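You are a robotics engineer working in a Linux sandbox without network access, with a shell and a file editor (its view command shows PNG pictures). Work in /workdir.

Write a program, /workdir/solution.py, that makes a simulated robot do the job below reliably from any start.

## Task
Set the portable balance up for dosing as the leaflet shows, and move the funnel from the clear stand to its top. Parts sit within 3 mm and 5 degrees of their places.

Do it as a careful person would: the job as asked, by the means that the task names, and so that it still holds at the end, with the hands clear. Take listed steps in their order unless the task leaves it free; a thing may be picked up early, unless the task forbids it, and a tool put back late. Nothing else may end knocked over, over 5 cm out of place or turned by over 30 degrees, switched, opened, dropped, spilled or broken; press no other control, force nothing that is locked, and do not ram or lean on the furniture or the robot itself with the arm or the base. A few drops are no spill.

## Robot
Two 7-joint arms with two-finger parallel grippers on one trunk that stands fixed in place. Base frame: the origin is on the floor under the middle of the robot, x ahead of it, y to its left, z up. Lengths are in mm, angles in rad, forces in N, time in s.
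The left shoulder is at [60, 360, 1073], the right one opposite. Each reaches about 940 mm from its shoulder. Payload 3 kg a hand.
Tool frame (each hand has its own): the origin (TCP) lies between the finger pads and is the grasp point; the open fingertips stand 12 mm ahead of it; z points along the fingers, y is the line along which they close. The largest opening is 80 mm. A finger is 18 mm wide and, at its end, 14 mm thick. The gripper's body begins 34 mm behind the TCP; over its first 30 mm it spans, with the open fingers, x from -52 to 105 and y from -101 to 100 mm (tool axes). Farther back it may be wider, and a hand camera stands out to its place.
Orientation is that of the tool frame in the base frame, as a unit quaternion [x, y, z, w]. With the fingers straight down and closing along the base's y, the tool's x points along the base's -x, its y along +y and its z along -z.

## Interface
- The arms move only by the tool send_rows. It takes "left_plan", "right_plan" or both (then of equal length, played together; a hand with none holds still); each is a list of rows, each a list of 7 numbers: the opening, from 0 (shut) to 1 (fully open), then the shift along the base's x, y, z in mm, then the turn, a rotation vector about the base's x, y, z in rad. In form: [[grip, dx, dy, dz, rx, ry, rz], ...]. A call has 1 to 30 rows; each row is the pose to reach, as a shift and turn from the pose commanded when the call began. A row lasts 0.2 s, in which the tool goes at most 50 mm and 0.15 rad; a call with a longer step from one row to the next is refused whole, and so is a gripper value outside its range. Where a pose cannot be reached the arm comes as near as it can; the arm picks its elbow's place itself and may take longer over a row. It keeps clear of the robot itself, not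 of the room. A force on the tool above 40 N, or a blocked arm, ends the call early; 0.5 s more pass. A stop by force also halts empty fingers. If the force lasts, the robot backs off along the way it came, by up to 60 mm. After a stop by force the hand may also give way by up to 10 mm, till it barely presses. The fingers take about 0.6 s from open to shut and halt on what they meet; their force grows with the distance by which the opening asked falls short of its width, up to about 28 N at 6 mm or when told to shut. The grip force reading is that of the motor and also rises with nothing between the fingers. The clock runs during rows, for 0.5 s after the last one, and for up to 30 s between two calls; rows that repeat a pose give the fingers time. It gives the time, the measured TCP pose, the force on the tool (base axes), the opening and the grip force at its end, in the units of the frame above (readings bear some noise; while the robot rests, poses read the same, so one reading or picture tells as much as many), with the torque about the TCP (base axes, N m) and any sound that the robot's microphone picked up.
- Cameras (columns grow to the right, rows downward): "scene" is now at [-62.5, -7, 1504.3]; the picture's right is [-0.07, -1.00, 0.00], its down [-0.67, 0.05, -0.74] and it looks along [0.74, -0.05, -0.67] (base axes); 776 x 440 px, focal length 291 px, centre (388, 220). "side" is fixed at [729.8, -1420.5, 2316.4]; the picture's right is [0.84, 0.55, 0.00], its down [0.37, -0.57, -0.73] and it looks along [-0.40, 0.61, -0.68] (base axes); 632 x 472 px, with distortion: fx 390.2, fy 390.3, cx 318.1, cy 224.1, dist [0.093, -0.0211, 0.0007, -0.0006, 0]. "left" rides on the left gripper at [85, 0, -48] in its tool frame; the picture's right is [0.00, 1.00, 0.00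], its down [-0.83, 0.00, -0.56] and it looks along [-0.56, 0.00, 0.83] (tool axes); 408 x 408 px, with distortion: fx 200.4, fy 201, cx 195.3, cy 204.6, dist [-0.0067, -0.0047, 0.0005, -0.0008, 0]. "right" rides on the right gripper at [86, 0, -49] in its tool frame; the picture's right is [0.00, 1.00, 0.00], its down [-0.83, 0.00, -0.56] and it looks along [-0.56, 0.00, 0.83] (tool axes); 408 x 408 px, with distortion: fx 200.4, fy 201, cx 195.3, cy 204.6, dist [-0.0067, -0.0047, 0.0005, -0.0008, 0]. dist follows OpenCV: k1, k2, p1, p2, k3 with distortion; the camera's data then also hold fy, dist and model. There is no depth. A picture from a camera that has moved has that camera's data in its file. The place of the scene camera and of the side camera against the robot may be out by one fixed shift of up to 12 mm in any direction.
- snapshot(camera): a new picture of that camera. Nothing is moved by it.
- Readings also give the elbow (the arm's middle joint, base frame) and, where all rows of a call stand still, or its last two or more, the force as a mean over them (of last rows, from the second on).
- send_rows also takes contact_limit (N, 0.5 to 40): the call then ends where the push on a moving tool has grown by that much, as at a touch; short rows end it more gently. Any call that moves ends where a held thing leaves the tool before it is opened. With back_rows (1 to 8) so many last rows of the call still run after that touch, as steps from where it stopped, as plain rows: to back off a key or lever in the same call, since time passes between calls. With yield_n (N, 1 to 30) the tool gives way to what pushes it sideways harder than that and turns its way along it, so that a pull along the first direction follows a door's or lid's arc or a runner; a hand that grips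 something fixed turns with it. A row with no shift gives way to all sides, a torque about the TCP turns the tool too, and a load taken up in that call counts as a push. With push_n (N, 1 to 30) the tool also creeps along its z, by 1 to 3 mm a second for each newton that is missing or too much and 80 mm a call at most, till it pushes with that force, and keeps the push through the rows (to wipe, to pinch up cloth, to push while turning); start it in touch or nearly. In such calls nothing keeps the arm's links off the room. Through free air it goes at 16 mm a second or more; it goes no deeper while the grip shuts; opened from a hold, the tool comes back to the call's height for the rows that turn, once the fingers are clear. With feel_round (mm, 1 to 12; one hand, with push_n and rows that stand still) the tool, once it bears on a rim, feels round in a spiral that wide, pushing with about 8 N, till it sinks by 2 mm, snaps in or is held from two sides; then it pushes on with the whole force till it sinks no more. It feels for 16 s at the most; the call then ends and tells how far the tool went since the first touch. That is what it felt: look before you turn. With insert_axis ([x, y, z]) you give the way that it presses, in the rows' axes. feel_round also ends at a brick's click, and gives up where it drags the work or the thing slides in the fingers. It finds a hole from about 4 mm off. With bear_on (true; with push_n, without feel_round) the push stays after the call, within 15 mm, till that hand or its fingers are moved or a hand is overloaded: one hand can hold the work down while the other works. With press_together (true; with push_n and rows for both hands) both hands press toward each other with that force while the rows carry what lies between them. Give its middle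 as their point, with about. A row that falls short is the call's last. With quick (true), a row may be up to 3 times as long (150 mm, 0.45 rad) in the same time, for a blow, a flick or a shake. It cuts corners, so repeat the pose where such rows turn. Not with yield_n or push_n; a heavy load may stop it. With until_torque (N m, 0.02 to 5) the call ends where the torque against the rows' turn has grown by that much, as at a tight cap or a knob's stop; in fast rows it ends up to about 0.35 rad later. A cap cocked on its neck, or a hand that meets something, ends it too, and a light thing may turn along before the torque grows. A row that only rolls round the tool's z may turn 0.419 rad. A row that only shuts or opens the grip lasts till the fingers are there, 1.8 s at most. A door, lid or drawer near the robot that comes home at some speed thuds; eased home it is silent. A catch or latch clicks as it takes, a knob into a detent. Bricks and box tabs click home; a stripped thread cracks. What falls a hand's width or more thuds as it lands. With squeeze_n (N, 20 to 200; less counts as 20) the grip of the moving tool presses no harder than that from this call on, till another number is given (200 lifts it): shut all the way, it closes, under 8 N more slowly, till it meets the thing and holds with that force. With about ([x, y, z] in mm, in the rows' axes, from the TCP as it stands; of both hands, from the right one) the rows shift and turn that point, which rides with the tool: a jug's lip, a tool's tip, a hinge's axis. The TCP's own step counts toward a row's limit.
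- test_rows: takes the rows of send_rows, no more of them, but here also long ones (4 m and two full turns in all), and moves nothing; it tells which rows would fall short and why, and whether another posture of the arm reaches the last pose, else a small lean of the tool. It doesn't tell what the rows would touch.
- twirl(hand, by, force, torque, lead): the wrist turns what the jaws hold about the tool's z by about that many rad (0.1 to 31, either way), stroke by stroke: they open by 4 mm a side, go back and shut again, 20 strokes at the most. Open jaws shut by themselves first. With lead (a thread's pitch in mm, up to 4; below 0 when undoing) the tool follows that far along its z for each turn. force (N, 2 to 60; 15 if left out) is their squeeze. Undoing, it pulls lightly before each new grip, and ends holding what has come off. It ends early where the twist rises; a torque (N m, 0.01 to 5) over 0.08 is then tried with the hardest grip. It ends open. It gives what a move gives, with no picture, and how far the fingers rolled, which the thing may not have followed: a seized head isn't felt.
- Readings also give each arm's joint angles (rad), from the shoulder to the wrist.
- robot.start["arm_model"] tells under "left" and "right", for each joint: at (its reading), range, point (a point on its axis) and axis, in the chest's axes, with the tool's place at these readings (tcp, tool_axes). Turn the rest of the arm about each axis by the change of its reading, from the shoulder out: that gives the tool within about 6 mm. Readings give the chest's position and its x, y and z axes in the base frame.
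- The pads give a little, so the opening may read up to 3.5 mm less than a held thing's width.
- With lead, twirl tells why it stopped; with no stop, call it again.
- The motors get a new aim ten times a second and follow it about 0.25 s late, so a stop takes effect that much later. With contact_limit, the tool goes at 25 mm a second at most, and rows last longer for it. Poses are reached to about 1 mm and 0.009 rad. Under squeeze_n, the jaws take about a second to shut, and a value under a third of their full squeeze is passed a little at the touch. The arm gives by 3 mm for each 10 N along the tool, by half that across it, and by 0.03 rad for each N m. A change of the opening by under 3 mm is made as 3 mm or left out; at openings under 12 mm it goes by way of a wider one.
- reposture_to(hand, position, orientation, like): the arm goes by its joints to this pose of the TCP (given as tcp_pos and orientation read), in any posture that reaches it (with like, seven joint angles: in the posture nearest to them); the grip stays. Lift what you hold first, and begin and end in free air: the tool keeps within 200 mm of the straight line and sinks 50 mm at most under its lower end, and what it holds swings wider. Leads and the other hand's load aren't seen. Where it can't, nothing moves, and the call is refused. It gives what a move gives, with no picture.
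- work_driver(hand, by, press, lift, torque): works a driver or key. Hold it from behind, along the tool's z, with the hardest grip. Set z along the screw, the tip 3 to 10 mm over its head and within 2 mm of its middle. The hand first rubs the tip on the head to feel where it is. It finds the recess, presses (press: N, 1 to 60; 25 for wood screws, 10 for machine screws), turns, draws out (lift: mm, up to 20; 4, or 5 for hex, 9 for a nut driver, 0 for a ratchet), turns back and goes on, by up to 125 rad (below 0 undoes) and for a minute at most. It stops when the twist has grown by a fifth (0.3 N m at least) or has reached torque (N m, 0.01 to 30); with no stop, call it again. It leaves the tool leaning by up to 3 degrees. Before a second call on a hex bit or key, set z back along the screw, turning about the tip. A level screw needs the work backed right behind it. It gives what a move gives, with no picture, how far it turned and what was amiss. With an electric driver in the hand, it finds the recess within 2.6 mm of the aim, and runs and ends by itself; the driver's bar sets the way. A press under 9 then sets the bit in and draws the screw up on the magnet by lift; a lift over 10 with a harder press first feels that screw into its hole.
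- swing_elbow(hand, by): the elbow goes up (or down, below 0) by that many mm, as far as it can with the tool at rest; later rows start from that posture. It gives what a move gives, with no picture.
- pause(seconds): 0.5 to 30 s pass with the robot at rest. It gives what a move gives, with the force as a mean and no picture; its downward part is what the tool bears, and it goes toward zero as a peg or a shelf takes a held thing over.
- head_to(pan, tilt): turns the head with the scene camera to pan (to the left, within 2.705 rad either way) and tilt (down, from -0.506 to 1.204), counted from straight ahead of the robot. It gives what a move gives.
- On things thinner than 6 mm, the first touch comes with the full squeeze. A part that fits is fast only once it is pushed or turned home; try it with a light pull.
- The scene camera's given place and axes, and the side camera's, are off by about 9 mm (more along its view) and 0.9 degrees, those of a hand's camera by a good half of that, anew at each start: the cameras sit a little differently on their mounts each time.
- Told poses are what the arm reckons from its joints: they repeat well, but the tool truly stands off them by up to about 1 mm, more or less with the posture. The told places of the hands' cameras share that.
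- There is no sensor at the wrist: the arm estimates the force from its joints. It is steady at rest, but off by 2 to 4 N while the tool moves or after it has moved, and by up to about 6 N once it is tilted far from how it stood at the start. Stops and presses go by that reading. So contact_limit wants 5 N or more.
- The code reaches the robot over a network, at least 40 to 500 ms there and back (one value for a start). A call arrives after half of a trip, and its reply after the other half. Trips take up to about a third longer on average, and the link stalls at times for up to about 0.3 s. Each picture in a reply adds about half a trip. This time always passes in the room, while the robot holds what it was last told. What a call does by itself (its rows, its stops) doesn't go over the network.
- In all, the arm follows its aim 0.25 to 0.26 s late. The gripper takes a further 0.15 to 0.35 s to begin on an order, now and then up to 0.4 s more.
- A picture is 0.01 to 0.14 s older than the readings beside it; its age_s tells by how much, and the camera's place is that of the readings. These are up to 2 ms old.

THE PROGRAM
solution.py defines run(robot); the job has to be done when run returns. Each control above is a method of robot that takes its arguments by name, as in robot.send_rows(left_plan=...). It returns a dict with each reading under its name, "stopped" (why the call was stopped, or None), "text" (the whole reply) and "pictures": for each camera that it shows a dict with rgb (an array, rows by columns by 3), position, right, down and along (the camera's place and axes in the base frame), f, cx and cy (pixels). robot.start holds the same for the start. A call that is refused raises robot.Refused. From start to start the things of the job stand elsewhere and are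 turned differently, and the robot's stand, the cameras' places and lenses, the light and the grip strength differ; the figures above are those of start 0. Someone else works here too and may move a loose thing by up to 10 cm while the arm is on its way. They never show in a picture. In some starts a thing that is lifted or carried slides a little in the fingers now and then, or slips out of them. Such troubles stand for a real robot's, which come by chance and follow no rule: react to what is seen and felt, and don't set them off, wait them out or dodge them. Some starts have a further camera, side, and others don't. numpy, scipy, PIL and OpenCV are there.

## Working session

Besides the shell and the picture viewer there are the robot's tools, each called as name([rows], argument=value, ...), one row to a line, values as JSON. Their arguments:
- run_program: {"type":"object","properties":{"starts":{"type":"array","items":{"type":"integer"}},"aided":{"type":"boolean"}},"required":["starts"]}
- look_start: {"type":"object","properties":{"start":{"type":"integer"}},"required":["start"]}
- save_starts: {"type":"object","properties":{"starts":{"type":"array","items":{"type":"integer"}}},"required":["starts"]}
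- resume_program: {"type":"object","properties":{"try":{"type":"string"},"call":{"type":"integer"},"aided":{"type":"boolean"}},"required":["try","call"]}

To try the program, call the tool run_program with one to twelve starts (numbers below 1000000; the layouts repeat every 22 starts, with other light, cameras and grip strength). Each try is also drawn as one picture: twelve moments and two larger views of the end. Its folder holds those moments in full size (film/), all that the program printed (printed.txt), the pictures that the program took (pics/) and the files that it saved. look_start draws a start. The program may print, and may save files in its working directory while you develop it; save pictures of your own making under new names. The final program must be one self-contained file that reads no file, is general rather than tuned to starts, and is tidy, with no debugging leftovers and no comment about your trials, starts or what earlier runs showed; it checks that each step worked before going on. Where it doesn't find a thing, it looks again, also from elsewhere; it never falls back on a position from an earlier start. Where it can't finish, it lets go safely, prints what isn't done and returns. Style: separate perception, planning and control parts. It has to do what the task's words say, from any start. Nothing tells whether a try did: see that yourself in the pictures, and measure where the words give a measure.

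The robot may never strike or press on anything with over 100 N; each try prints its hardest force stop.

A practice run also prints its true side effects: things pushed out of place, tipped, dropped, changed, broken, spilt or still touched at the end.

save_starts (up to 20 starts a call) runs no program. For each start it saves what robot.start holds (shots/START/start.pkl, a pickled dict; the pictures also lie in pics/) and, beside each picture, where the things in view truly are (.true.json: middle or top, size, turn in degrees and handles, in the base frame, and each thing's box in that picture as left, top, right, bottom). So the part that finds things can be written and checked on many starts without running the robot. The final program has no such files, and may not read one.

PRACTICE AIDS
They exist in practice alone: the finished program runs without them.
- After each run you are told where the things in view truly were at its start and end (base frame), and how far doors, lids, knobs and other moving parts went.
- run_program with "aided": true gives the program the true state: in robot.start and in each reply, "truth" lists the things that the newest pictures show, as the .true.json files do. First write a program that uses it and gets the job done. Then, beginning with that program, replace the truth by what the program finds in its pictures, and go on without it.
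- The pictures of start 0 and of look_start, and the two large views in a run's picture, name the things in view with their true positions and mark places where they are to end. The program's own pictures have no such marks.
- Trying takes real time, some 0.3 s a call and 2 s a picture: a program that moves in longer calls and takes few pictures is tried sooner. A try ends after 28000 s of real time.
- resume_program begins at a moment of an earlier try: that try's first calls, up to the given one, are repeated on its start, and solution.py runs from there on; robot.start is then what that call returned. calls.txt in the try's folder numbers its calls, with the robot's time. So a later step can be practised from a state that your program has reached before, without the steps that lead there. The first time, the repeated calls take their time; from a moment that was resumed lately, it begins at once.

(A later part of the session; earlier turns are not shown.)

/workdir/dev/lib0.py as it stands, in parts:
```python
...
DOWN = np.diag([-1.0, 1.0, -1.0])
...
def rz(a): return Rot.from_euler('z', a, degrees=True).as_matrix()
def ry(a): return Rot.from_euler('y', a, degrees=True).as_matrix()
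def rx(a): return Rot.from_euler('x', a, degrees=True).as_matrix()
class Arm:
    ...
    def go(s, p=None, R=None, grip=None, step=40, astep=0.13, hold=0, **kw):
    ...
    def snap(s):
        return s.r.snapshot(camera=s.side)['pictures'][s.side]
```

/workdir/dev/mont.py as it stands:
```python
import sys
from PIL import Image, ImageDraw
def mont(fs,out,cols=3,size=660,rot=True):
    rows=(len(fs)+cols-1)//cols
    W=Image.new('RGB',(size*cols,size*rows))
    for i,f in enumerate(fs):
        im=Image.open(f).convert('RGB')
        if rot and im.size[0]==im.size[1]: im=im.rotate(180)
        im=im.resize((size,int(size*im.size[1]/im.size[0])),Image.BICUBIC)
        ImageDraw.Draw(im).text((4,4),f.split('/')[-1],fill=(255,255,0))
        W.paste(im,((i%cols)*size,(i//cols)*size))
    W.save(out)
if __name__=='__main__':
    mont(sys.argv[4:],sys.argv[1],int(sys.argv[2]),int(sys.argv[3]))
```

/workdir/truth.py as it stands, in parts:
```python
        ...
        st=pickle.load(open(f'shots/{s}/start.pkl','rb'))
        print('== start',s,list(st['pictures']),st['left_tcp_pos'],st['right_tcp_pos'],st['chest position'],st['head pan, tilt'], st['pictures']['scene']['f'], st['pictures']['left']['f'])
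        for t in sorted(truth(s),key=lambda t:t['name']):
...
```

View /workdir/v/a.png

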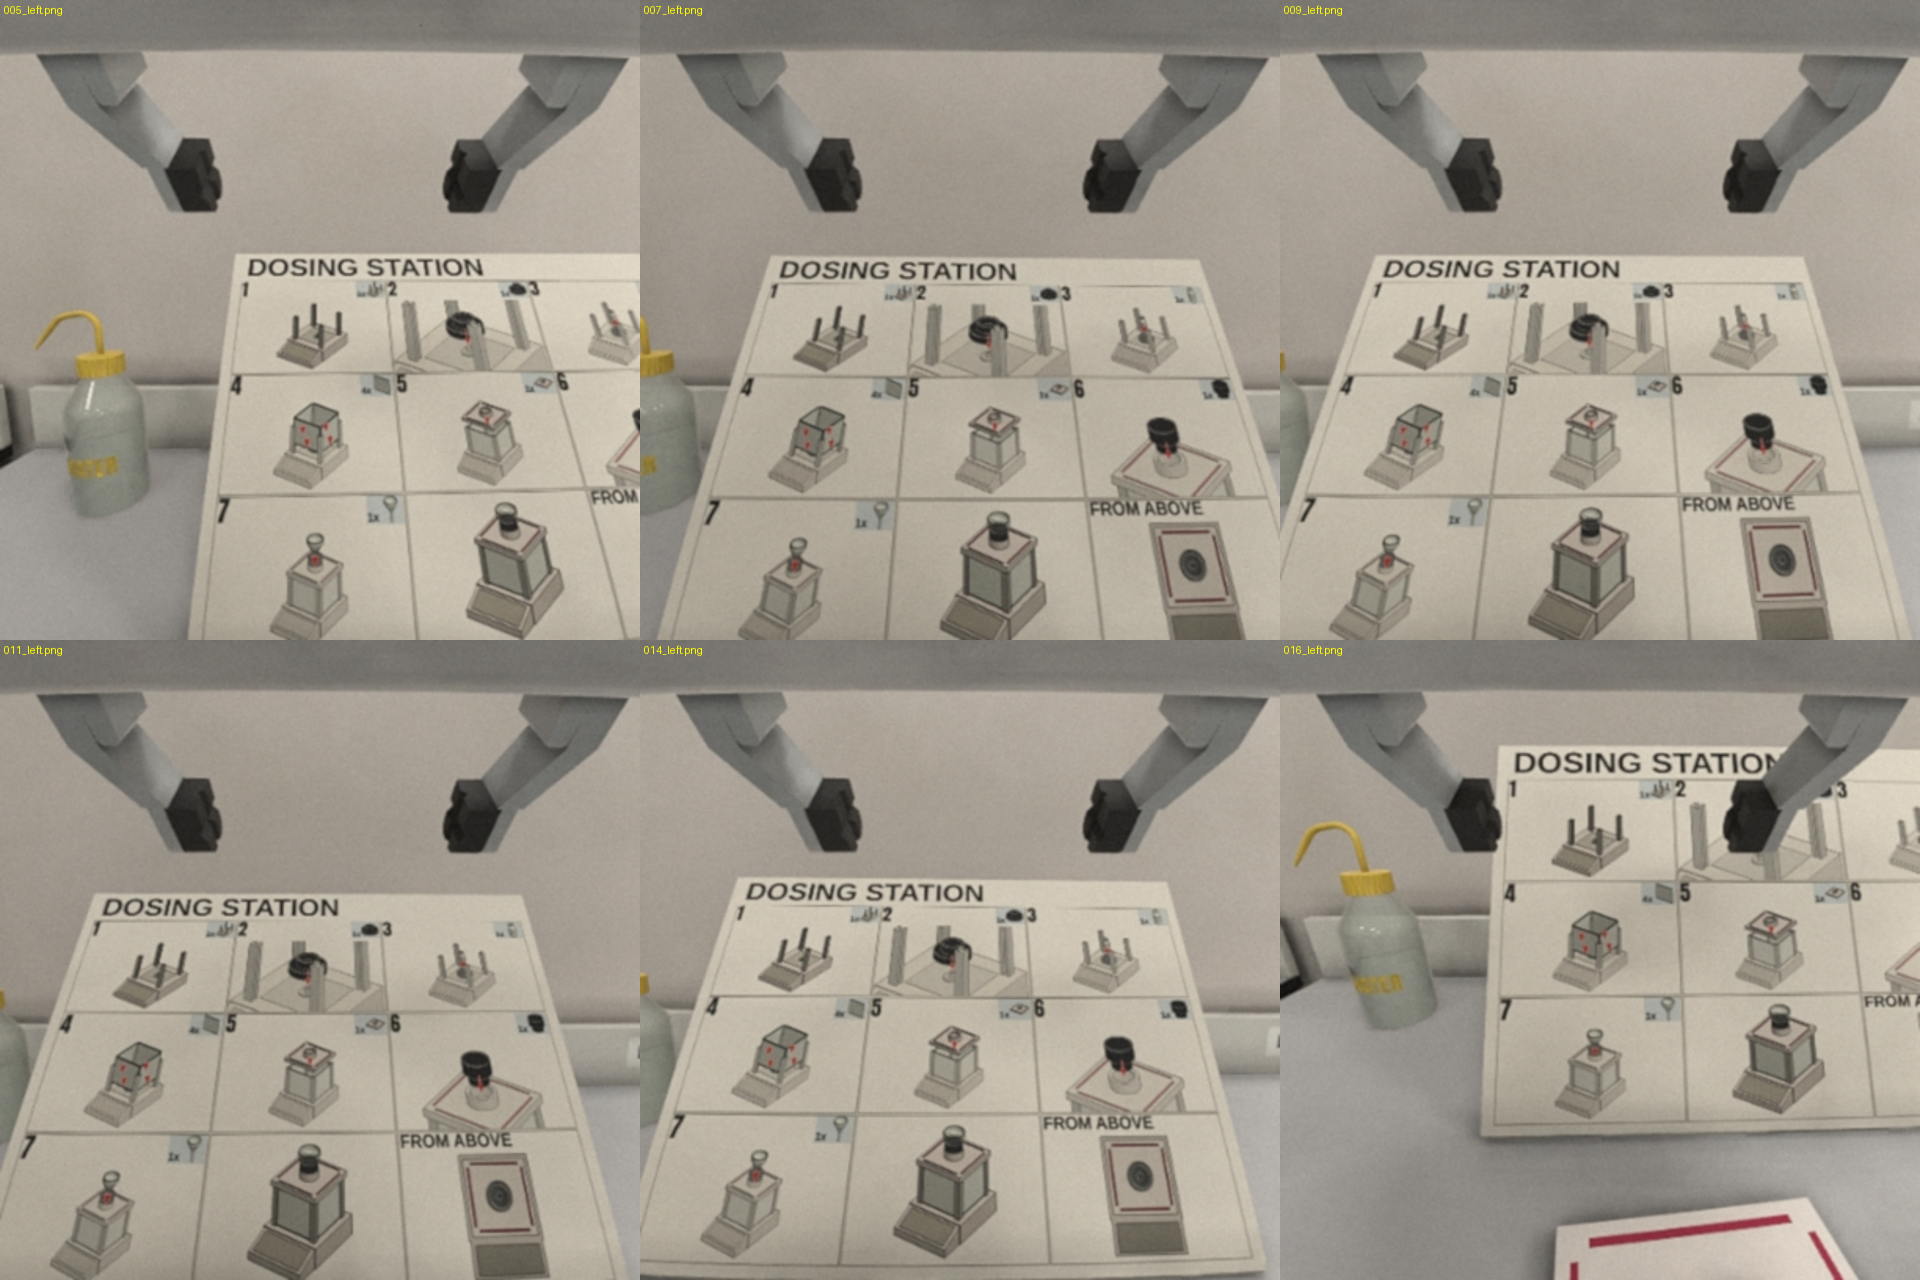

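View /workdir/v/b.png

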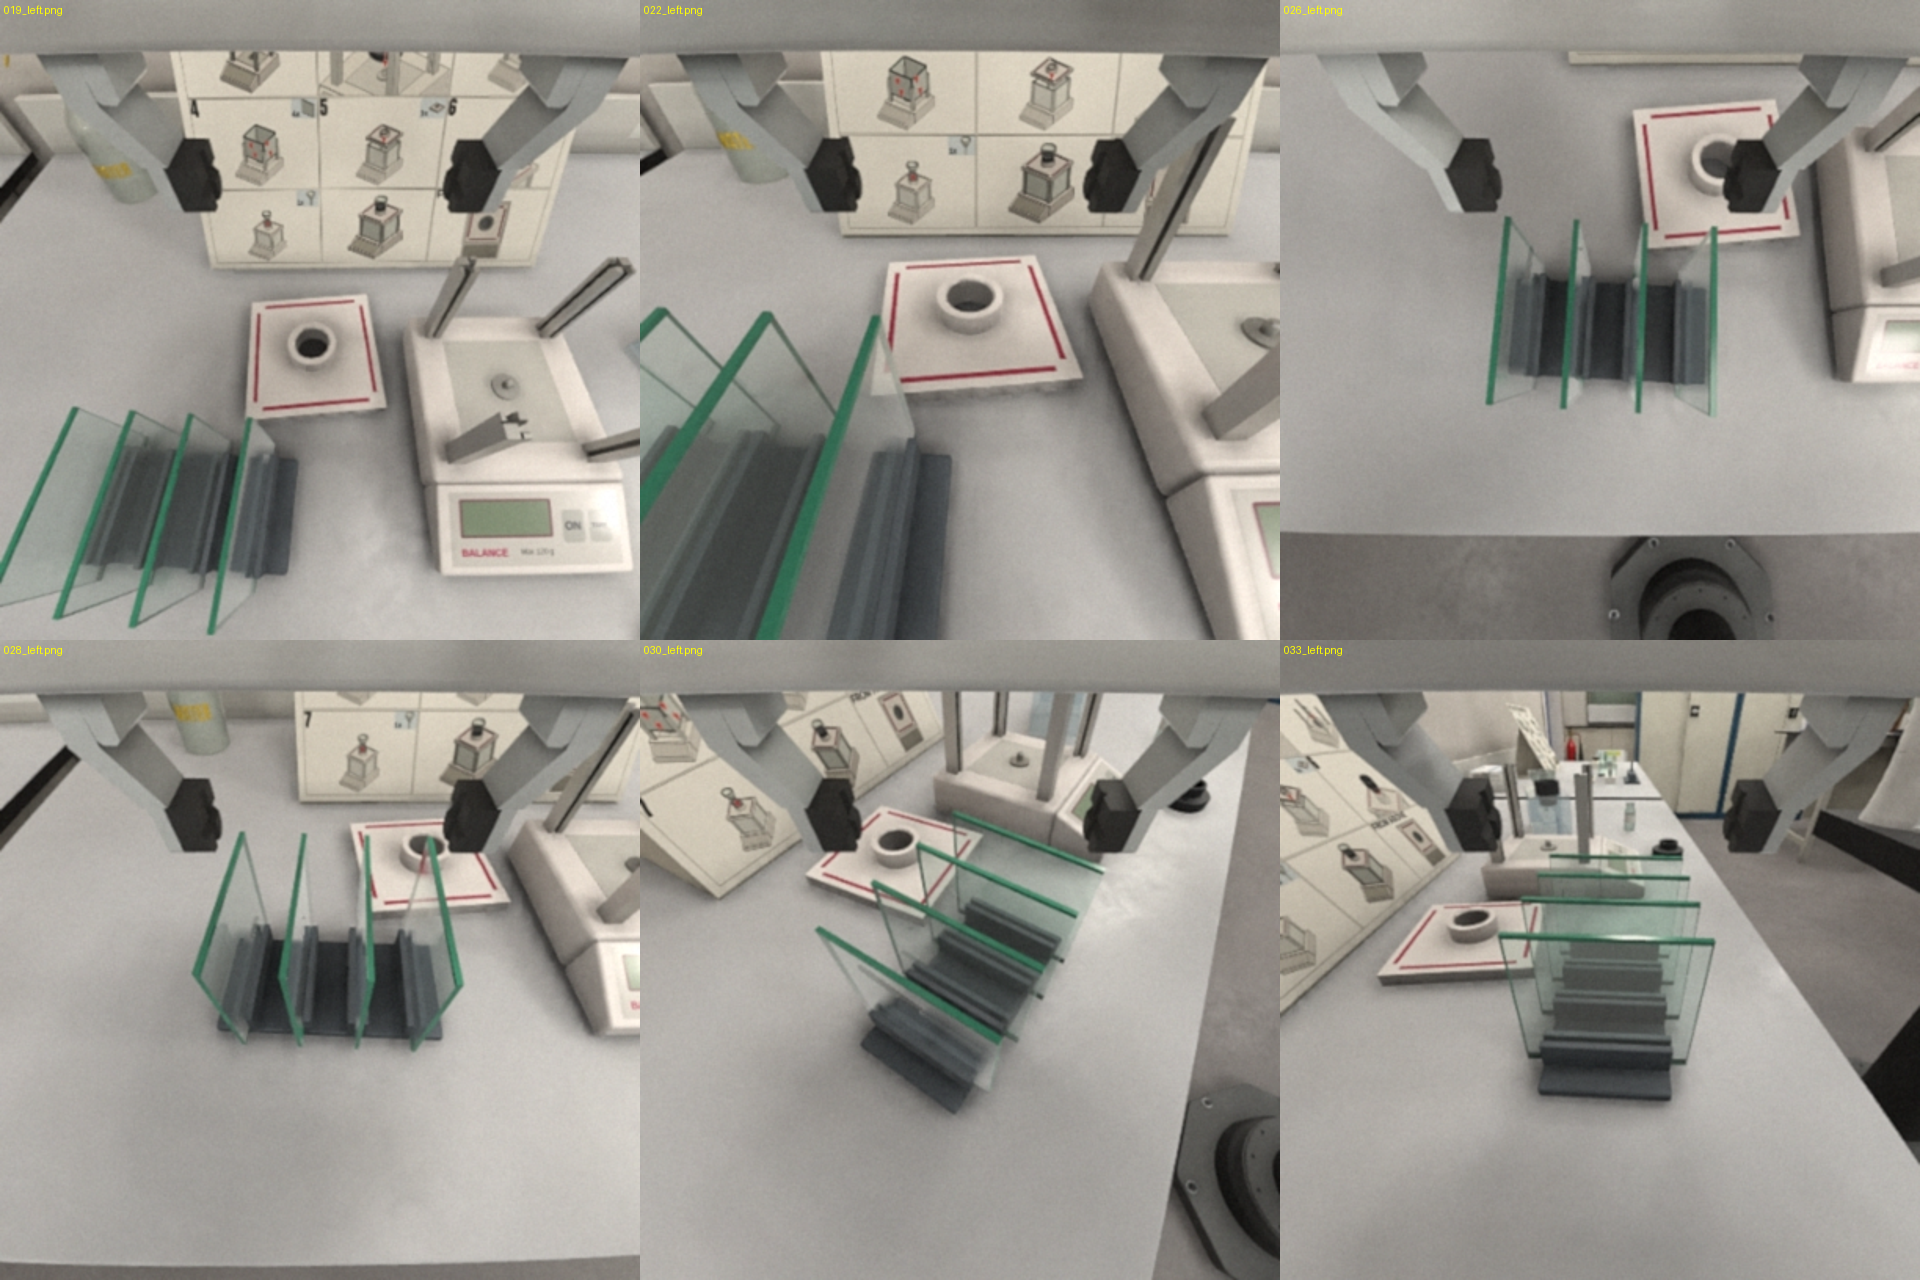

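View /workdir/v/c.png

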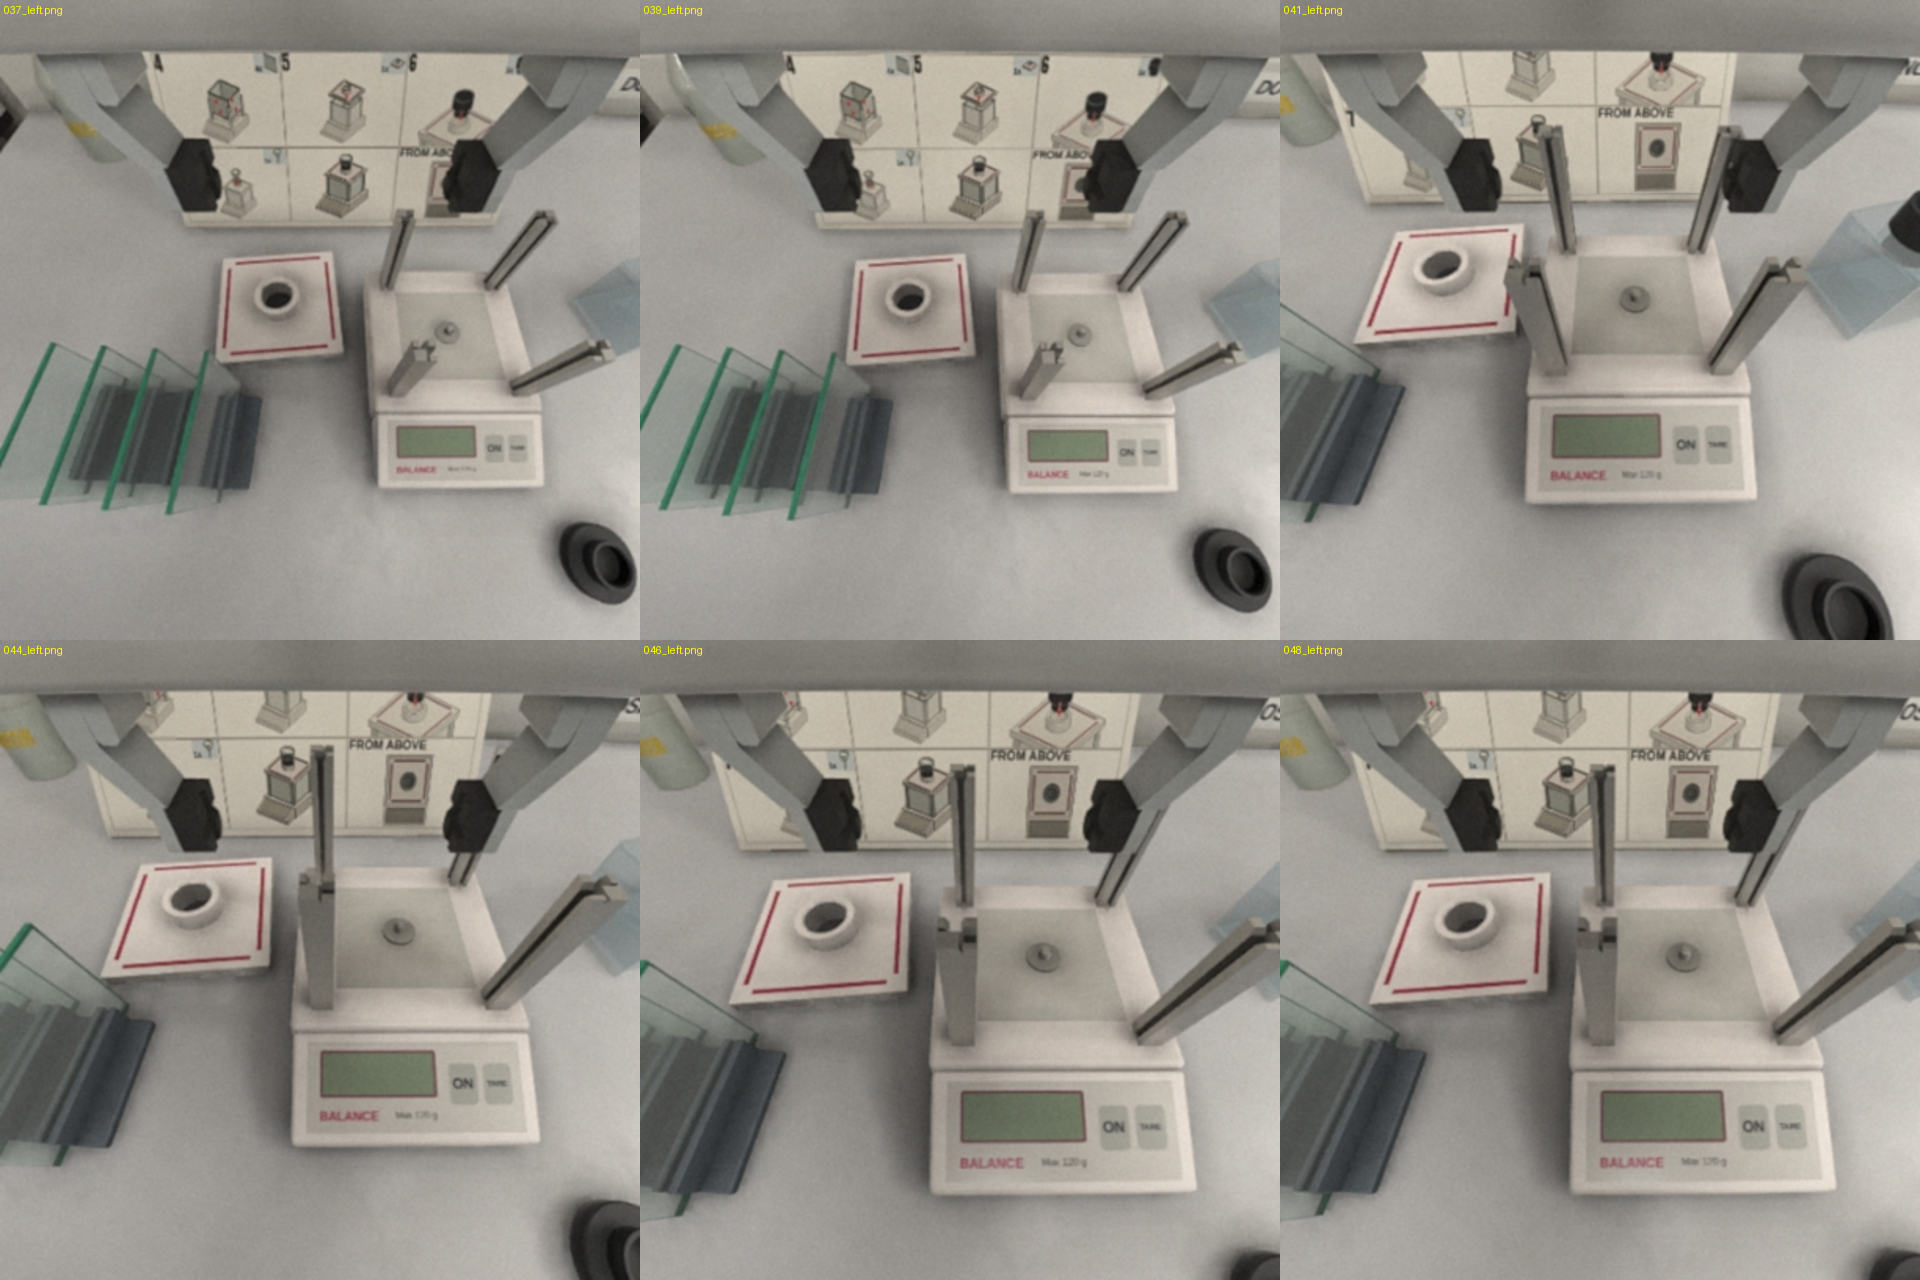

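View /workdir/v/d.png

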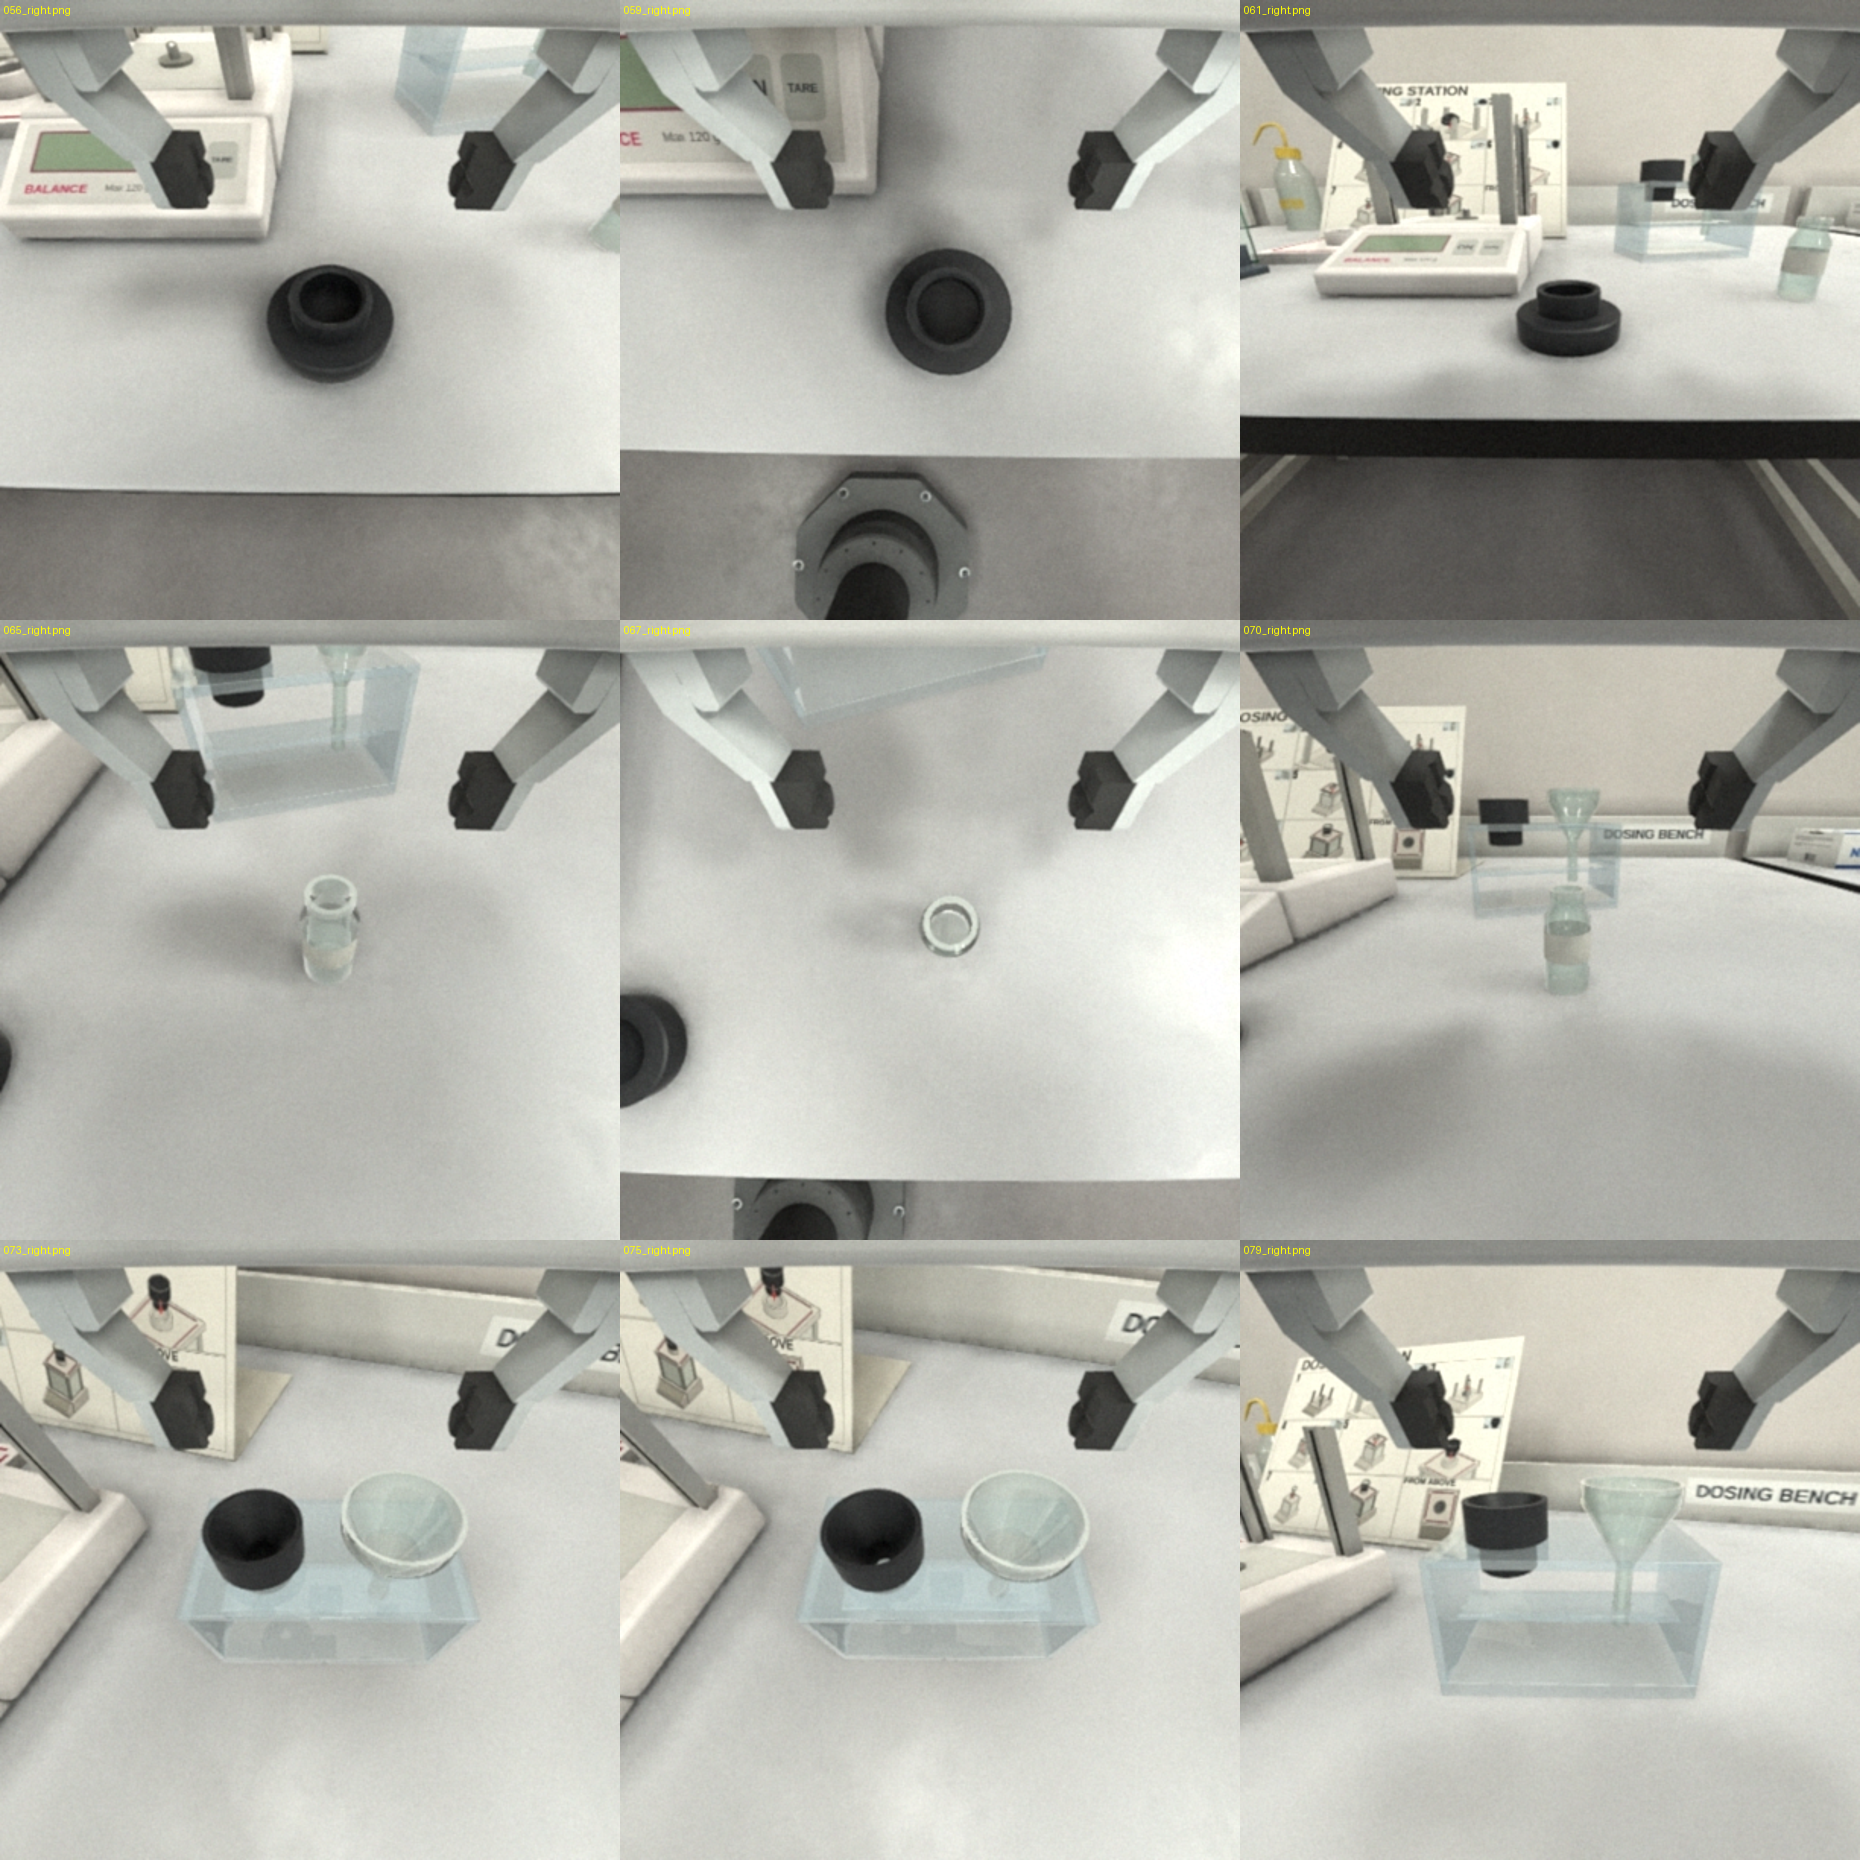

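```bash
cd /workdir; cat > dev/vis.py <<'EOF'
import json, numpy as np, cv2
from PIL import Image
def load(f):
    f=f.replace('.png','')
    d=json.load(open(f+'.json')); d['rgb']=np.array(Image.open(f+'.png').convert('RGB'))
    for k in ('position','right','down','along','dist'):
        if k in d: d[k]=np.array(d[k],float)
    return d
def K(p): return np.array([[p['f'],0,p['cx']],[0,p.get('fy',p['f']),p['cy']],[0,0,1]])
def proj(p,P):
    P=np.atleast_2d(P).astype(float); R=np.array([p['right'],p['down'],p['along']])
    Q=(P-p['position'])@R.T
    return cv2.projectPoints(Q,np.zeros(3),np.zeros(3),K(p),p.get('dist',np.zeros(5)))[0].reshape(-1,2)
def ray(p,uv):
    n=cv2.undistortPoints(np.array(uv,float).reshape(-1,1,2),K(p),p.get('dist',np.zeros(5))).reshape(-1,2)
    R=np.array([p['right'],p['down'],p['along']])
    return np.c_[n,np.ones(len(n))]@R
def onz(p,uv,z):
    r=ray(p,uv); return p['position']+r*((z-p['position'][2])/r[:,2])[:,None]
def tri(obs):
    A=np.zeros((3,3)); b=np.zeros(3)
    for p,uv in obs:
        r=ray(p,uv)[0]; r/=np.linalg.norm(r); M=np.eye(3)-np.outer(r,r); A+=M; b+=M@p['position']
    return np.linalg.solve(A,b)
def ortho(p,x0,x1,y0,y1,z,s):
    xs=np.arange(x1,x0,-1/s); ys=np.arange(y1,y0,-1/s)
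    X,Y=np.meshgrid(xs,ys,indexing='ij')
    uv=proj(p,np.c_[X.ravel(),Y.ravel(),np.full(X.size,z)]).reshape(X.shape+(2,)).astype(np.float32)
    return cv2.remap(p['rgb'],uv[...,0],uv[...,1],cv2.INTER_CUBIC)
EOF
python3 - <<'EOF'
import sys; sys.path.insert(0,'dev')
from vis import *
P={n:load(f'runs/004_start0/pics/{n:03d}_left') for n in (19,37,41,44,46)}
def uv(x,y,ox,oy): return [407.5-(x-ox)*408/640,407.5-(y-oy)*408/640]
# spindle tip
print('spindle',tri([(P[19],uv(509,381,0,0)),(P[37],uv(449,328,0,0)),(P[41],uv(1634,294,1280,0)),(P[44],uv(399,927,0,640)),(P[46],uv(1044,953,640,640))]))
print('BL top',tri([(P[19],uv(469,261,0,0)),(P[37],uv(405,213,0,0)),(P[41],uv(1551,129,1280,0)),(P[44],uv(322,749,0,640)),(P[46],uv(963,768,640,640))]))
print('BR top',tri([(P[19],uv(622,263,0,0)),(P[37],uv(545,215,0,0)),(P[41],uv(1731,129,1280,0))]))
print('FL top',tri([(P[19],uv(514,425,0,0)),(P[37],uv(424,351,0,0)),(P[41],uv(1524,268,1280,0)),(P[44],uv(316,885,0,640)),(P[46],uv(956,932,640,640))]))
print('FR top',tri([(P[37],uv(596,349,0,0)),(P[41],uv(1787,268,1280,0)),(P[44],uv(602,886,0,640))]))
EOF
```

```text
spindle [824.95550049 -48.06747942 768.13880067]
BL top [879.90781589   7.76708399 863.58360199]
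BR top [ 878.76965968 -102.97094077  863.0369121 ]
FL top [766.25013609   8.06428911 861.35682567]
FR top [ 765.89875608 -103.03366472  861.72007607]
```

```bash
cd /workdir; cat dev/lib0.py > solution.py; cat >> solution.py <<'EOF'
def test(A,p,R):
    d=np.array(p)-A.p; rv=Rot.from_matrix(R@A.R.T).as_rotvec()
    rep=A.r.test_rows(**{A.side+'_plan':[[1.0,*map(float,d),*map(float,rv)]]})
    print('TEST',A.side,p,{k:v for k,v in rep.items() if k!='pictures'})
def run(robot):
    L, R = Arm(robot,'left'), Arm(robot,'right')
    test(R,[877,-80,900], rx(60)@rz(90)@DOWN)
    test(R,[877,-80,900], rx(60)@rz(-90)@DOWN)
    test(L,[877,-20,900], rx(-60)@rz(-90)@DOWN)
    test(L,[830,-20,900], rx(-60)@rz(-90)@DOWN)
    Rr=ry(-10)@DOWN
    R.go([700,-106,950],Rr)
    R.go([740,-106,895],Rr); R.snap()
    R.go([766,-106,890],Rr); R.snap()
    R.go([790,-106,895],Rr); R.snap()
    Rr=ry(10)@DOWN
    R.go([780,-106,895],Rr); R.snap()
    R.go([780,-130,895],Rr); R.snap()
    R.go([780,-80,895],Rr); R.snap()
    R.go([765,-106,900],DOWN,grip=0.5,hold=2); R.snap()
    R.go([765,-106,850],step=10,contact_limit=8); R.snap()
    rep=R.go(grip=0,hold=5,squeeze_n=20); print(rep['text']); R.snap()
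    for i in range(4):
        rep=R.go(R.p+[-4,0,0],step=1,contact_limit=14); print(R.f, rep['right_torque'])
    rep=robot.snapshot(camera='scene'); print(rep.get('truth'))
    R.go(grip=0.5,hold=4)
    R.go(R.p+[0,0,80]); R.snap()
EOF
```

```text
(no output)
```

run_program(starts=[0], aided=true)

```text
start 0: the program ran to its end; ended at 27 s after 31 calls; force stops 0; side effects: none; picture: runs/005_start0/film.png
truly, at the start (base frame, mm): black vial pan middle [618.0, -160.0, 738.0], turned -79.0 degrees; dosing vial middle [679.0, -326.0, 753.0], turned -109.0 degrees; glass pane middle [722.0, 281.0, 782.0], turned -3.0 degrees; glass pane middle [720.0, 241.0, 782.0], turned -3.0 degrees; glass pane middle [718.0, 201.0, 782.0], turned -3.0 degrees; glass pane middle [716.0, 161.0, 782.0], turned -3.0 degrees; shield lid middle [864.0, 125.0, 740.0], turned -85.0 degrees; black funnel cup middle [843.0, -267.0, 810.0], turned -74.0 degrees; powder funnel middle [862.0, -334.0, 795.0], turned -74.0 degrees; pane rack middle [719.0, 221.0, 739.0], turned -93.0 degrees; clear stand middle [853.0, -301.0, 767.0], turned -74.0 degrees; portable balance middle [780.0, -50.0, 798.0], turned -90.0 degrees
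truly, at the end (base frame, mm): black vial pan middle [618.0, -160.0, 738.0], turned -79.0 degrees; dosing vial middle [679.0, -326.0, 753.0], turned -109.0 degrees; glass pane middle [722.0, 281.0, 782.0], turned -3.0 degrees; glass pane middle [720.0, 241.0, 782.0], turned -3.0 degrees; glass pane middle [718.0, 201.0, 782.0], turned -3.0 degrees; glass pane middle [716.0, 161.0, 782.0], turned -3.0 degrees; shield lid middle [864.0, 125.0, 740.0], turned -85.0 degrees; black funnel cup middle [843.0, -267.0, 810.0], turned -74.0 degrees; powder funnel middle [862.0, -334.0, 795.0], turned -74.0 degrees; portable balance middle [780.0, -50.0, 798.0], turned -90.0 degrees; clear stand middle [853.0, -301.0, 767.0], turned -74.0 degrees; leaflet middle [1082.0, 51.0, 858.0], turned -89.0 degrees; pane rack middle [719.0, 221.0, 739.0], turned -93.0 degrees
e t 18.5 []
[-1.3  0.9  0.5] [-0.16, -0.07, 0.0]
right go [771.7 -87.6 888.7] -> [775.7 -87.6 888.7] f [-1.3  0.8  0.5] w 0.0 stop None t 19.8 []
[-1.3  0.8  0.5] [-0.15, -0.08, -0.01]
right go [771.7 -87.6 888.7] -> [773.8 -86.9 889. ] f [-0.7  0.5 -0.2] w 0.0 stop None t 21.2 []
[-0.7  0.5 -0.2] [-0.1, 0.09, -0.01]
right go [769.8 -86.9 889. ] -> [772.9 -86.2 889. ] f [-0.1  0.5 -0.2] w 0.0 stop None t 22.7 []
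[-0.1  0.5 -0.2] [-0.14, 0.09, -0.01]
[{'name': 'black vial pan', 'centre': [618.0, -160.0, 738.0], 'size': [56.0, 56.0, 26.0], 'yaw': -79.0, 'tilt': 0, 'foot_top_z': [725.0, 751.0]}, {'name': 'dosing vial', 'centre': [679.0, -326.0, 753.0], 'size': [25.0, 25.0, 57.0], 'yaw': -109.0, 'tilt': 0, 'foot_top_z': [725.0, 782.0]}, {'name': 'glass pane', 'centre': [722.0, 281.0, 782.0], 'size': [106.0, 3.0, 98.0], 'yaw': -3.0, 'tilt': 0, 'foot_top_z': [733.0, 831.0]}, {'name': 'glass pane', 'centre': [720.0, 241.0, 782.0], 'size': [106.0, 3.0, 98.0], 'yaw': -3.0, 'tilt': 0, 'foot_top_z': [733.0, 831.0]}, {'name': 'glass pane', 'centre': [718.0, 201.0, 782.0], 'size': [106.0, 3.0, 98.0], 'yaw': -3.0, 'tilt': 0, 'foot_top_z': [733.0, 831.0]}, {'name': 'glass pane', 'centre': [716.0, 161.0, 782.0], 'size': [106.0, 3.0, 98.0], 'yaw': -3.0, 'tilt': 0, 'foot_top_z': [733.0, 831.0]}, {'name': 'shield lid', 'centre': [864.0, 125.0, 740.0], 'size': [136.0, 136.0, 30.0], 'yaw': -85.0, 'tilt': 0, 'foot_top_z': [725.0, 755.0]}, {'name': 'black funnel cup', 'centre': [843.0, -267.0, 810.0], 'size': [48.0, 48.0, 42.0], 'yaw': -74.0, 'tilt': 0, 'foot_top_z': [789.0, 831.0]}, {'name': 'powder funnel', 'centre': [862.0, -334.0, 795.0], 'size': [56.0, 56.0, 92.0], 'yaw': -74.0, 'tilt': 0, 'foot_top_z': [749.0, 841.0]}, {'name': 'portable balance', 'centre': [780.0, -50.0, 798.0], 'size': [152.0, 212.0, 146.0], 'yaw': -90.0, 'tilt': 0, 'foot_top_z': [725.0, 871.0]}, {'name': 'clear stand', 'centre': [853.0, -301.0, 767.0], 'size': [144.0, 76.0, 84.0], 'yaw': -74.0, 'tilt': 0, 'foot_top_z': [725.0, 809.0]}, {'name': 'leaflet', 'centre': [1082.0, 51.0, 858.0], 'size': [420.0, 193.0, 265.0], 'yaw': -89.0, 'tilt': 0, 'foot_top_z': [725.0, 990.0]}, {'name': 'pane rack', 'centre': [719.0, 221.0, 739.0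], 'size': [168.0, 84.0, 28.0], 'yaw': -93.0, 'tilt': 0, 'foot_top_z': [725.0, 753.0]}]
right go [772.9 -86.2 889. ] -> [772.9 -86.2 889.1] f [-0.1  0.5 -0.2] w 40.0 stop None t 25.0 []
right go [772.9 -86.2 969.1] -> [772.8 -87.1 969.3] f [-0.2  0.7 -1.1] w 40.0 stop None t 26.4 []
```

```bash
cd /workdir; cut -c1-700 runs/005_start0/printed.txt | head -60; F=($(ls runs/005_start0/pics/*right.png)); python3 dev/mont.py v/d.png 3 620 ${F[@]:1:6}
```

```text
TEST right [877, -80, 900] {'stopped': None, 'text': 'right hand would fall short: row 1 (row 1: the arm is stretched; short by 16.0 mm and 0.07 rad; no clear posture reaches the last pose from here; it does with the tool turned by [0.0, -0.262, -0.454] rad about the base axes)', 'right hand would fall short': 'row 1 (row 1: the arm is stretched; short by 16.0 mm and 0.07 rad; no clear posture reaches the last pose from here; it does with the tool turned by [0.0, -0.262, -0.454] rad about the base axes)', 'truth': [{'name': 'black vial pan', 'centre': [618.0, -160.0, 738.0], 'size': [56.0, 56.0, 26.0], 'yaw': -79.0, 'tilt': 0, 'foot_top_z': [725.0, 751.0]}, {'name': 'dosing vial', 'centre': 
TEST right [877, -80, 900] {'stopped': None, 'text': 'right hand would fall short: row 1 (row 1: the arm is stretched; short by 37.0 mm and 0.157 rad; no clear posture reaches the last pose from here; it does with the tool turned by [0.0, -0.262, -0.454] rad about the base axes)', 'right hand would fall short': 'row 1 (row 1: the arm is stretched; short by 37.0 mm and 0.157 rad; no clear posture reaches the last pose from here; it does with the tool turned by [0.0, -0.262, -0.454] rad about the base axes)', 'truth': [{'name': 'black vial pan', 'centre': [618.0, -160.0, 738.0], 'size': [56.0, 56.0, 26.0], 'yaw': -79.0, 'tilt': 0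, 'foot_top_z': [725.0, 751.0]}, {'name': 'dosing vial', 'centre'
TEST left [877, -20, 900] {'stopped': None, 'text': 'left hand would fall short: row 1 (row 1: the arm is stretched; short by 35.0 mm and 0.122 rad; no clear posture reaches the last pose from here)', 'left hand would fall short': 'row 1 (row 1: the arm is stretched; short by 35.0 mm and 0.122 rad; no clear posture reaches the last pose from here)', 'truth': [{'name': 'black vial pan', 'centre': [618.0, -160.0, 738.0], 'size': [56.0, 56.0, 26.0], 'yaw': -79.0, 'tilt': 0, 'foot_top_z': [725.0, 751.0]}, {'name': 'dosing vial', 'centre': [679.0, -326.0, 753.0], 'size': [25.0, 25.0, 57.0], 'yaw': -109.0, 'tilt': 0, 'foot_top_z': [725.0, 782.0]}, {'name': 'glass pane', 'centre': [722.0, 281.0, 78
TEST left [830, -20, 900] {'stopped': None, 'text': 'every row is in reach', 'every row is in reach': '', 'truth': [{'name': 'black vial pan', 'centre': [618.0, -160.0, 738.0], 'size': [56.0, 56.0, 26.0], 'yaw': -79.0, 'tilt': 0, 'foot_top_z': [725.0, 751.0]}, {'name': 'dosing vial', 'centre': [679.0, -326.0, 753.0], 'size': [25.0, 25.0, 57.0], 'yaw': -109.0, 'tilt': 0, 'foot_top_z': [725.0, 782.0]}, {'name': 'glass pane', 'centre': [722.0, 281.0, 782.0], 'size': [106.0, 3.0, 98.0], 'yaw': -3.0, 'tilt': 0, 'foot_top_z': [733.0, 831.0]}, {'name': 'glass pane', 'centre': [720.0, 241.0, 782.0], 'size': [106.0, 3.0, 98.0], 'yaw': -3.0, 'tilt': 0, 'foot_top_z': [733.0, 831.0]}, {'name': 'glass pa
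right go [ 700. -106.  950.] -> [ 700.2 -106.1  949.9] f [-0.5 -0.9  0. ] w 80.0 stop None t 2.7 []
right go [ 740. -106.  895.] -> [ 739.6 -104.7  895.9] f [ 1.1  1.1 -0.7] w 80.0 stop None t 3.7 []
right go [ 766. -106.  890.] -> [ 766.  -107.4  889.2] f [ 0.8 -0.8 -1.1] w 80.0 stop None t 4.8 []
right go [ 790. -106.  895.] -> [ 789.7 -105.5  894.8] f [-1.3 -0.1 -0.8] w 80.0 stop None t 5.9 []
right go [ 780. -106.  895.] -> [ 780.6 -105.6  894.8] f [ 0.8  1.7 -0.9] w 80.0 stop None t 7.5 []
right go [ 780. -130.  895.] -> [ 779.6 -129.8  895.7] f [0.2 1.2 0.3] w 80.0 stop None t 8.6 []
right go [780. -80. 895.] -> [779.1 -82.2 895.2] f [ 0.5 -1.  -0.5] w 80.0 stop None t 10.4 []
right go [ 765. -106.  900.] -> [777.2 -86.3 895.9] f [-0.1 -0.3  0.7] w 40.0 stop None t 11.7 []
right go [ 765. -106.  850.] -> [776.9 -88.9 888.2] f [-0.4  0.2  0.7] w 40.0 stop None t 13.2 []
right go [776.9 -88.9 888.2] -> [777.  -88.9 888.5] f [-0.5  0.3  0.7] w 0.0 stop None t 16.5 []
time: 16.5
left_tcp_pos: [492.2, 236.6, 1051.3]
left_orientation: [-0.001, 1.0, 0.0, 0.001]
left_ft_force: [-1.5, 0.1, 0.7]
left_mean force: [-1.33, -0.13, 0.71]
left_torque: [0.04, 0.0, 0.0]
left_grip_width: 80.0
left_finger_force: 0.1
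left_joint angles: [0.12, -0.274, 0.152, 2.423, 0.049, 0.99, 0.241]
left_elbow: [51.1, 347.8, 1399.0]
right_tcp_pos: [777.0, -88.9, 888.5]
right_orientation: [-0.003, 0.997, -0.001, -0.072]
right_ft_force: [-0.5, 0.3, 0.7]
right_mean force: [-0.45, 0.27, 0.68]
right_torque: [-0.04, 0.07, 0.02]
right_grip_width: 0.0
right_finger_force: 3.8
right_joint angles: [0.309, 1.473, 0.607, 0.115, -0.553, 1.709, 0.372]
right_elbow: [351.9, -218.0, 1035.9]
right joints allow a turn about the tool's z of: [1.571, -4.014]
chest position: [-0.0, -0.2, 1072.9]
chest axes: [[1.0, 0.0, 0.0], [0.0, 1.0, 0.0], [0.0, 0.0, 1.0]]
head pan, tilt: [-0.07, 0.738]
right go [773.  -88.9 888.5] -> [775.7 -87.6 888.7] f [-1.3  0.9  0.5] w 0.0 stop None t 18.5 []
[-1.3  0.9  0.5] [-0.16, -0.07, 0.0]
right go [771.7 -87.6 888.7] -> [775.7 -87.6 888.7] f [-1.3  0.8  0.5] w 0.0 stop None t 19.8 []
[-1.3  0.8  0.5] [-0.15, -0.08, -0.01]
right go [771.7 -87.6 888.7] -> [773.8 -86.9 889. ] f [-0.7  0.5 -0.2] w 0.0 stop None t 21.2 []
[-0.7  0.5 -0.2] [-0.1, 0.09, -0.01]
right go [769.8 -86.9 889. ] -> [772.9 -86.2 889. ] f [-0.1  0.5 -0.2] w 0.0 stop None t 22.7 []
[-0.1  0.5 -0.2] [-0.14, 0.09, -0.01]
[{'name': 'black vial pan', 'centre': [618.0, -160.0, 738.0], 'size': [56.0, 56.0, 26.0], 'yaw': -79.0, 'tilt': 0, 'foot_top_z': [725.0, 751.0]}, {'name': 'dosing vial', 'centre': [679.0, -326.0, 753.0], 'size': [25.0, 25.0, 57.0], 'yaw': -109.0, 'tilt': 0, 'foot_top_z': [725.0, 782.0]}, {'name': 'glass pane', 'centre': [722.0, 281.0, 782.0], 'size': [106.0, 3.0, 98.0], 'yaw': -3.0, 'tilt': 0, 'foot_top_z': [733.0, 831.0]}, {'name': 'glass pane', 'centre': [720.0, 241.0, 782.0], 'size': [106.0, 3.0, 98.0], 'yaw': -3.0, 'tilt': 0, 'foot_top_z': [733.0, 831.0]}, {'name': 'glass pane', 'centre': [718.0, 201.0, 782.0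], 'size': [106.0, 3.0, 98.0], 'yaw': -3.0, 'tilt': 0, 'foot_top_z': [733.0, 831
right go [772.9 -86.2 889. ] -> [772.9 -86.2 889.1] f [-0.1  0.5 -0.2] w 40.0 stop None t 25.0 []
right go [772.9 -86.2 969.1] -> [772.8 -87.1 969.3] f [-0.2  0.7 -1.1] w 40.0 stop None t 26.4 []
```

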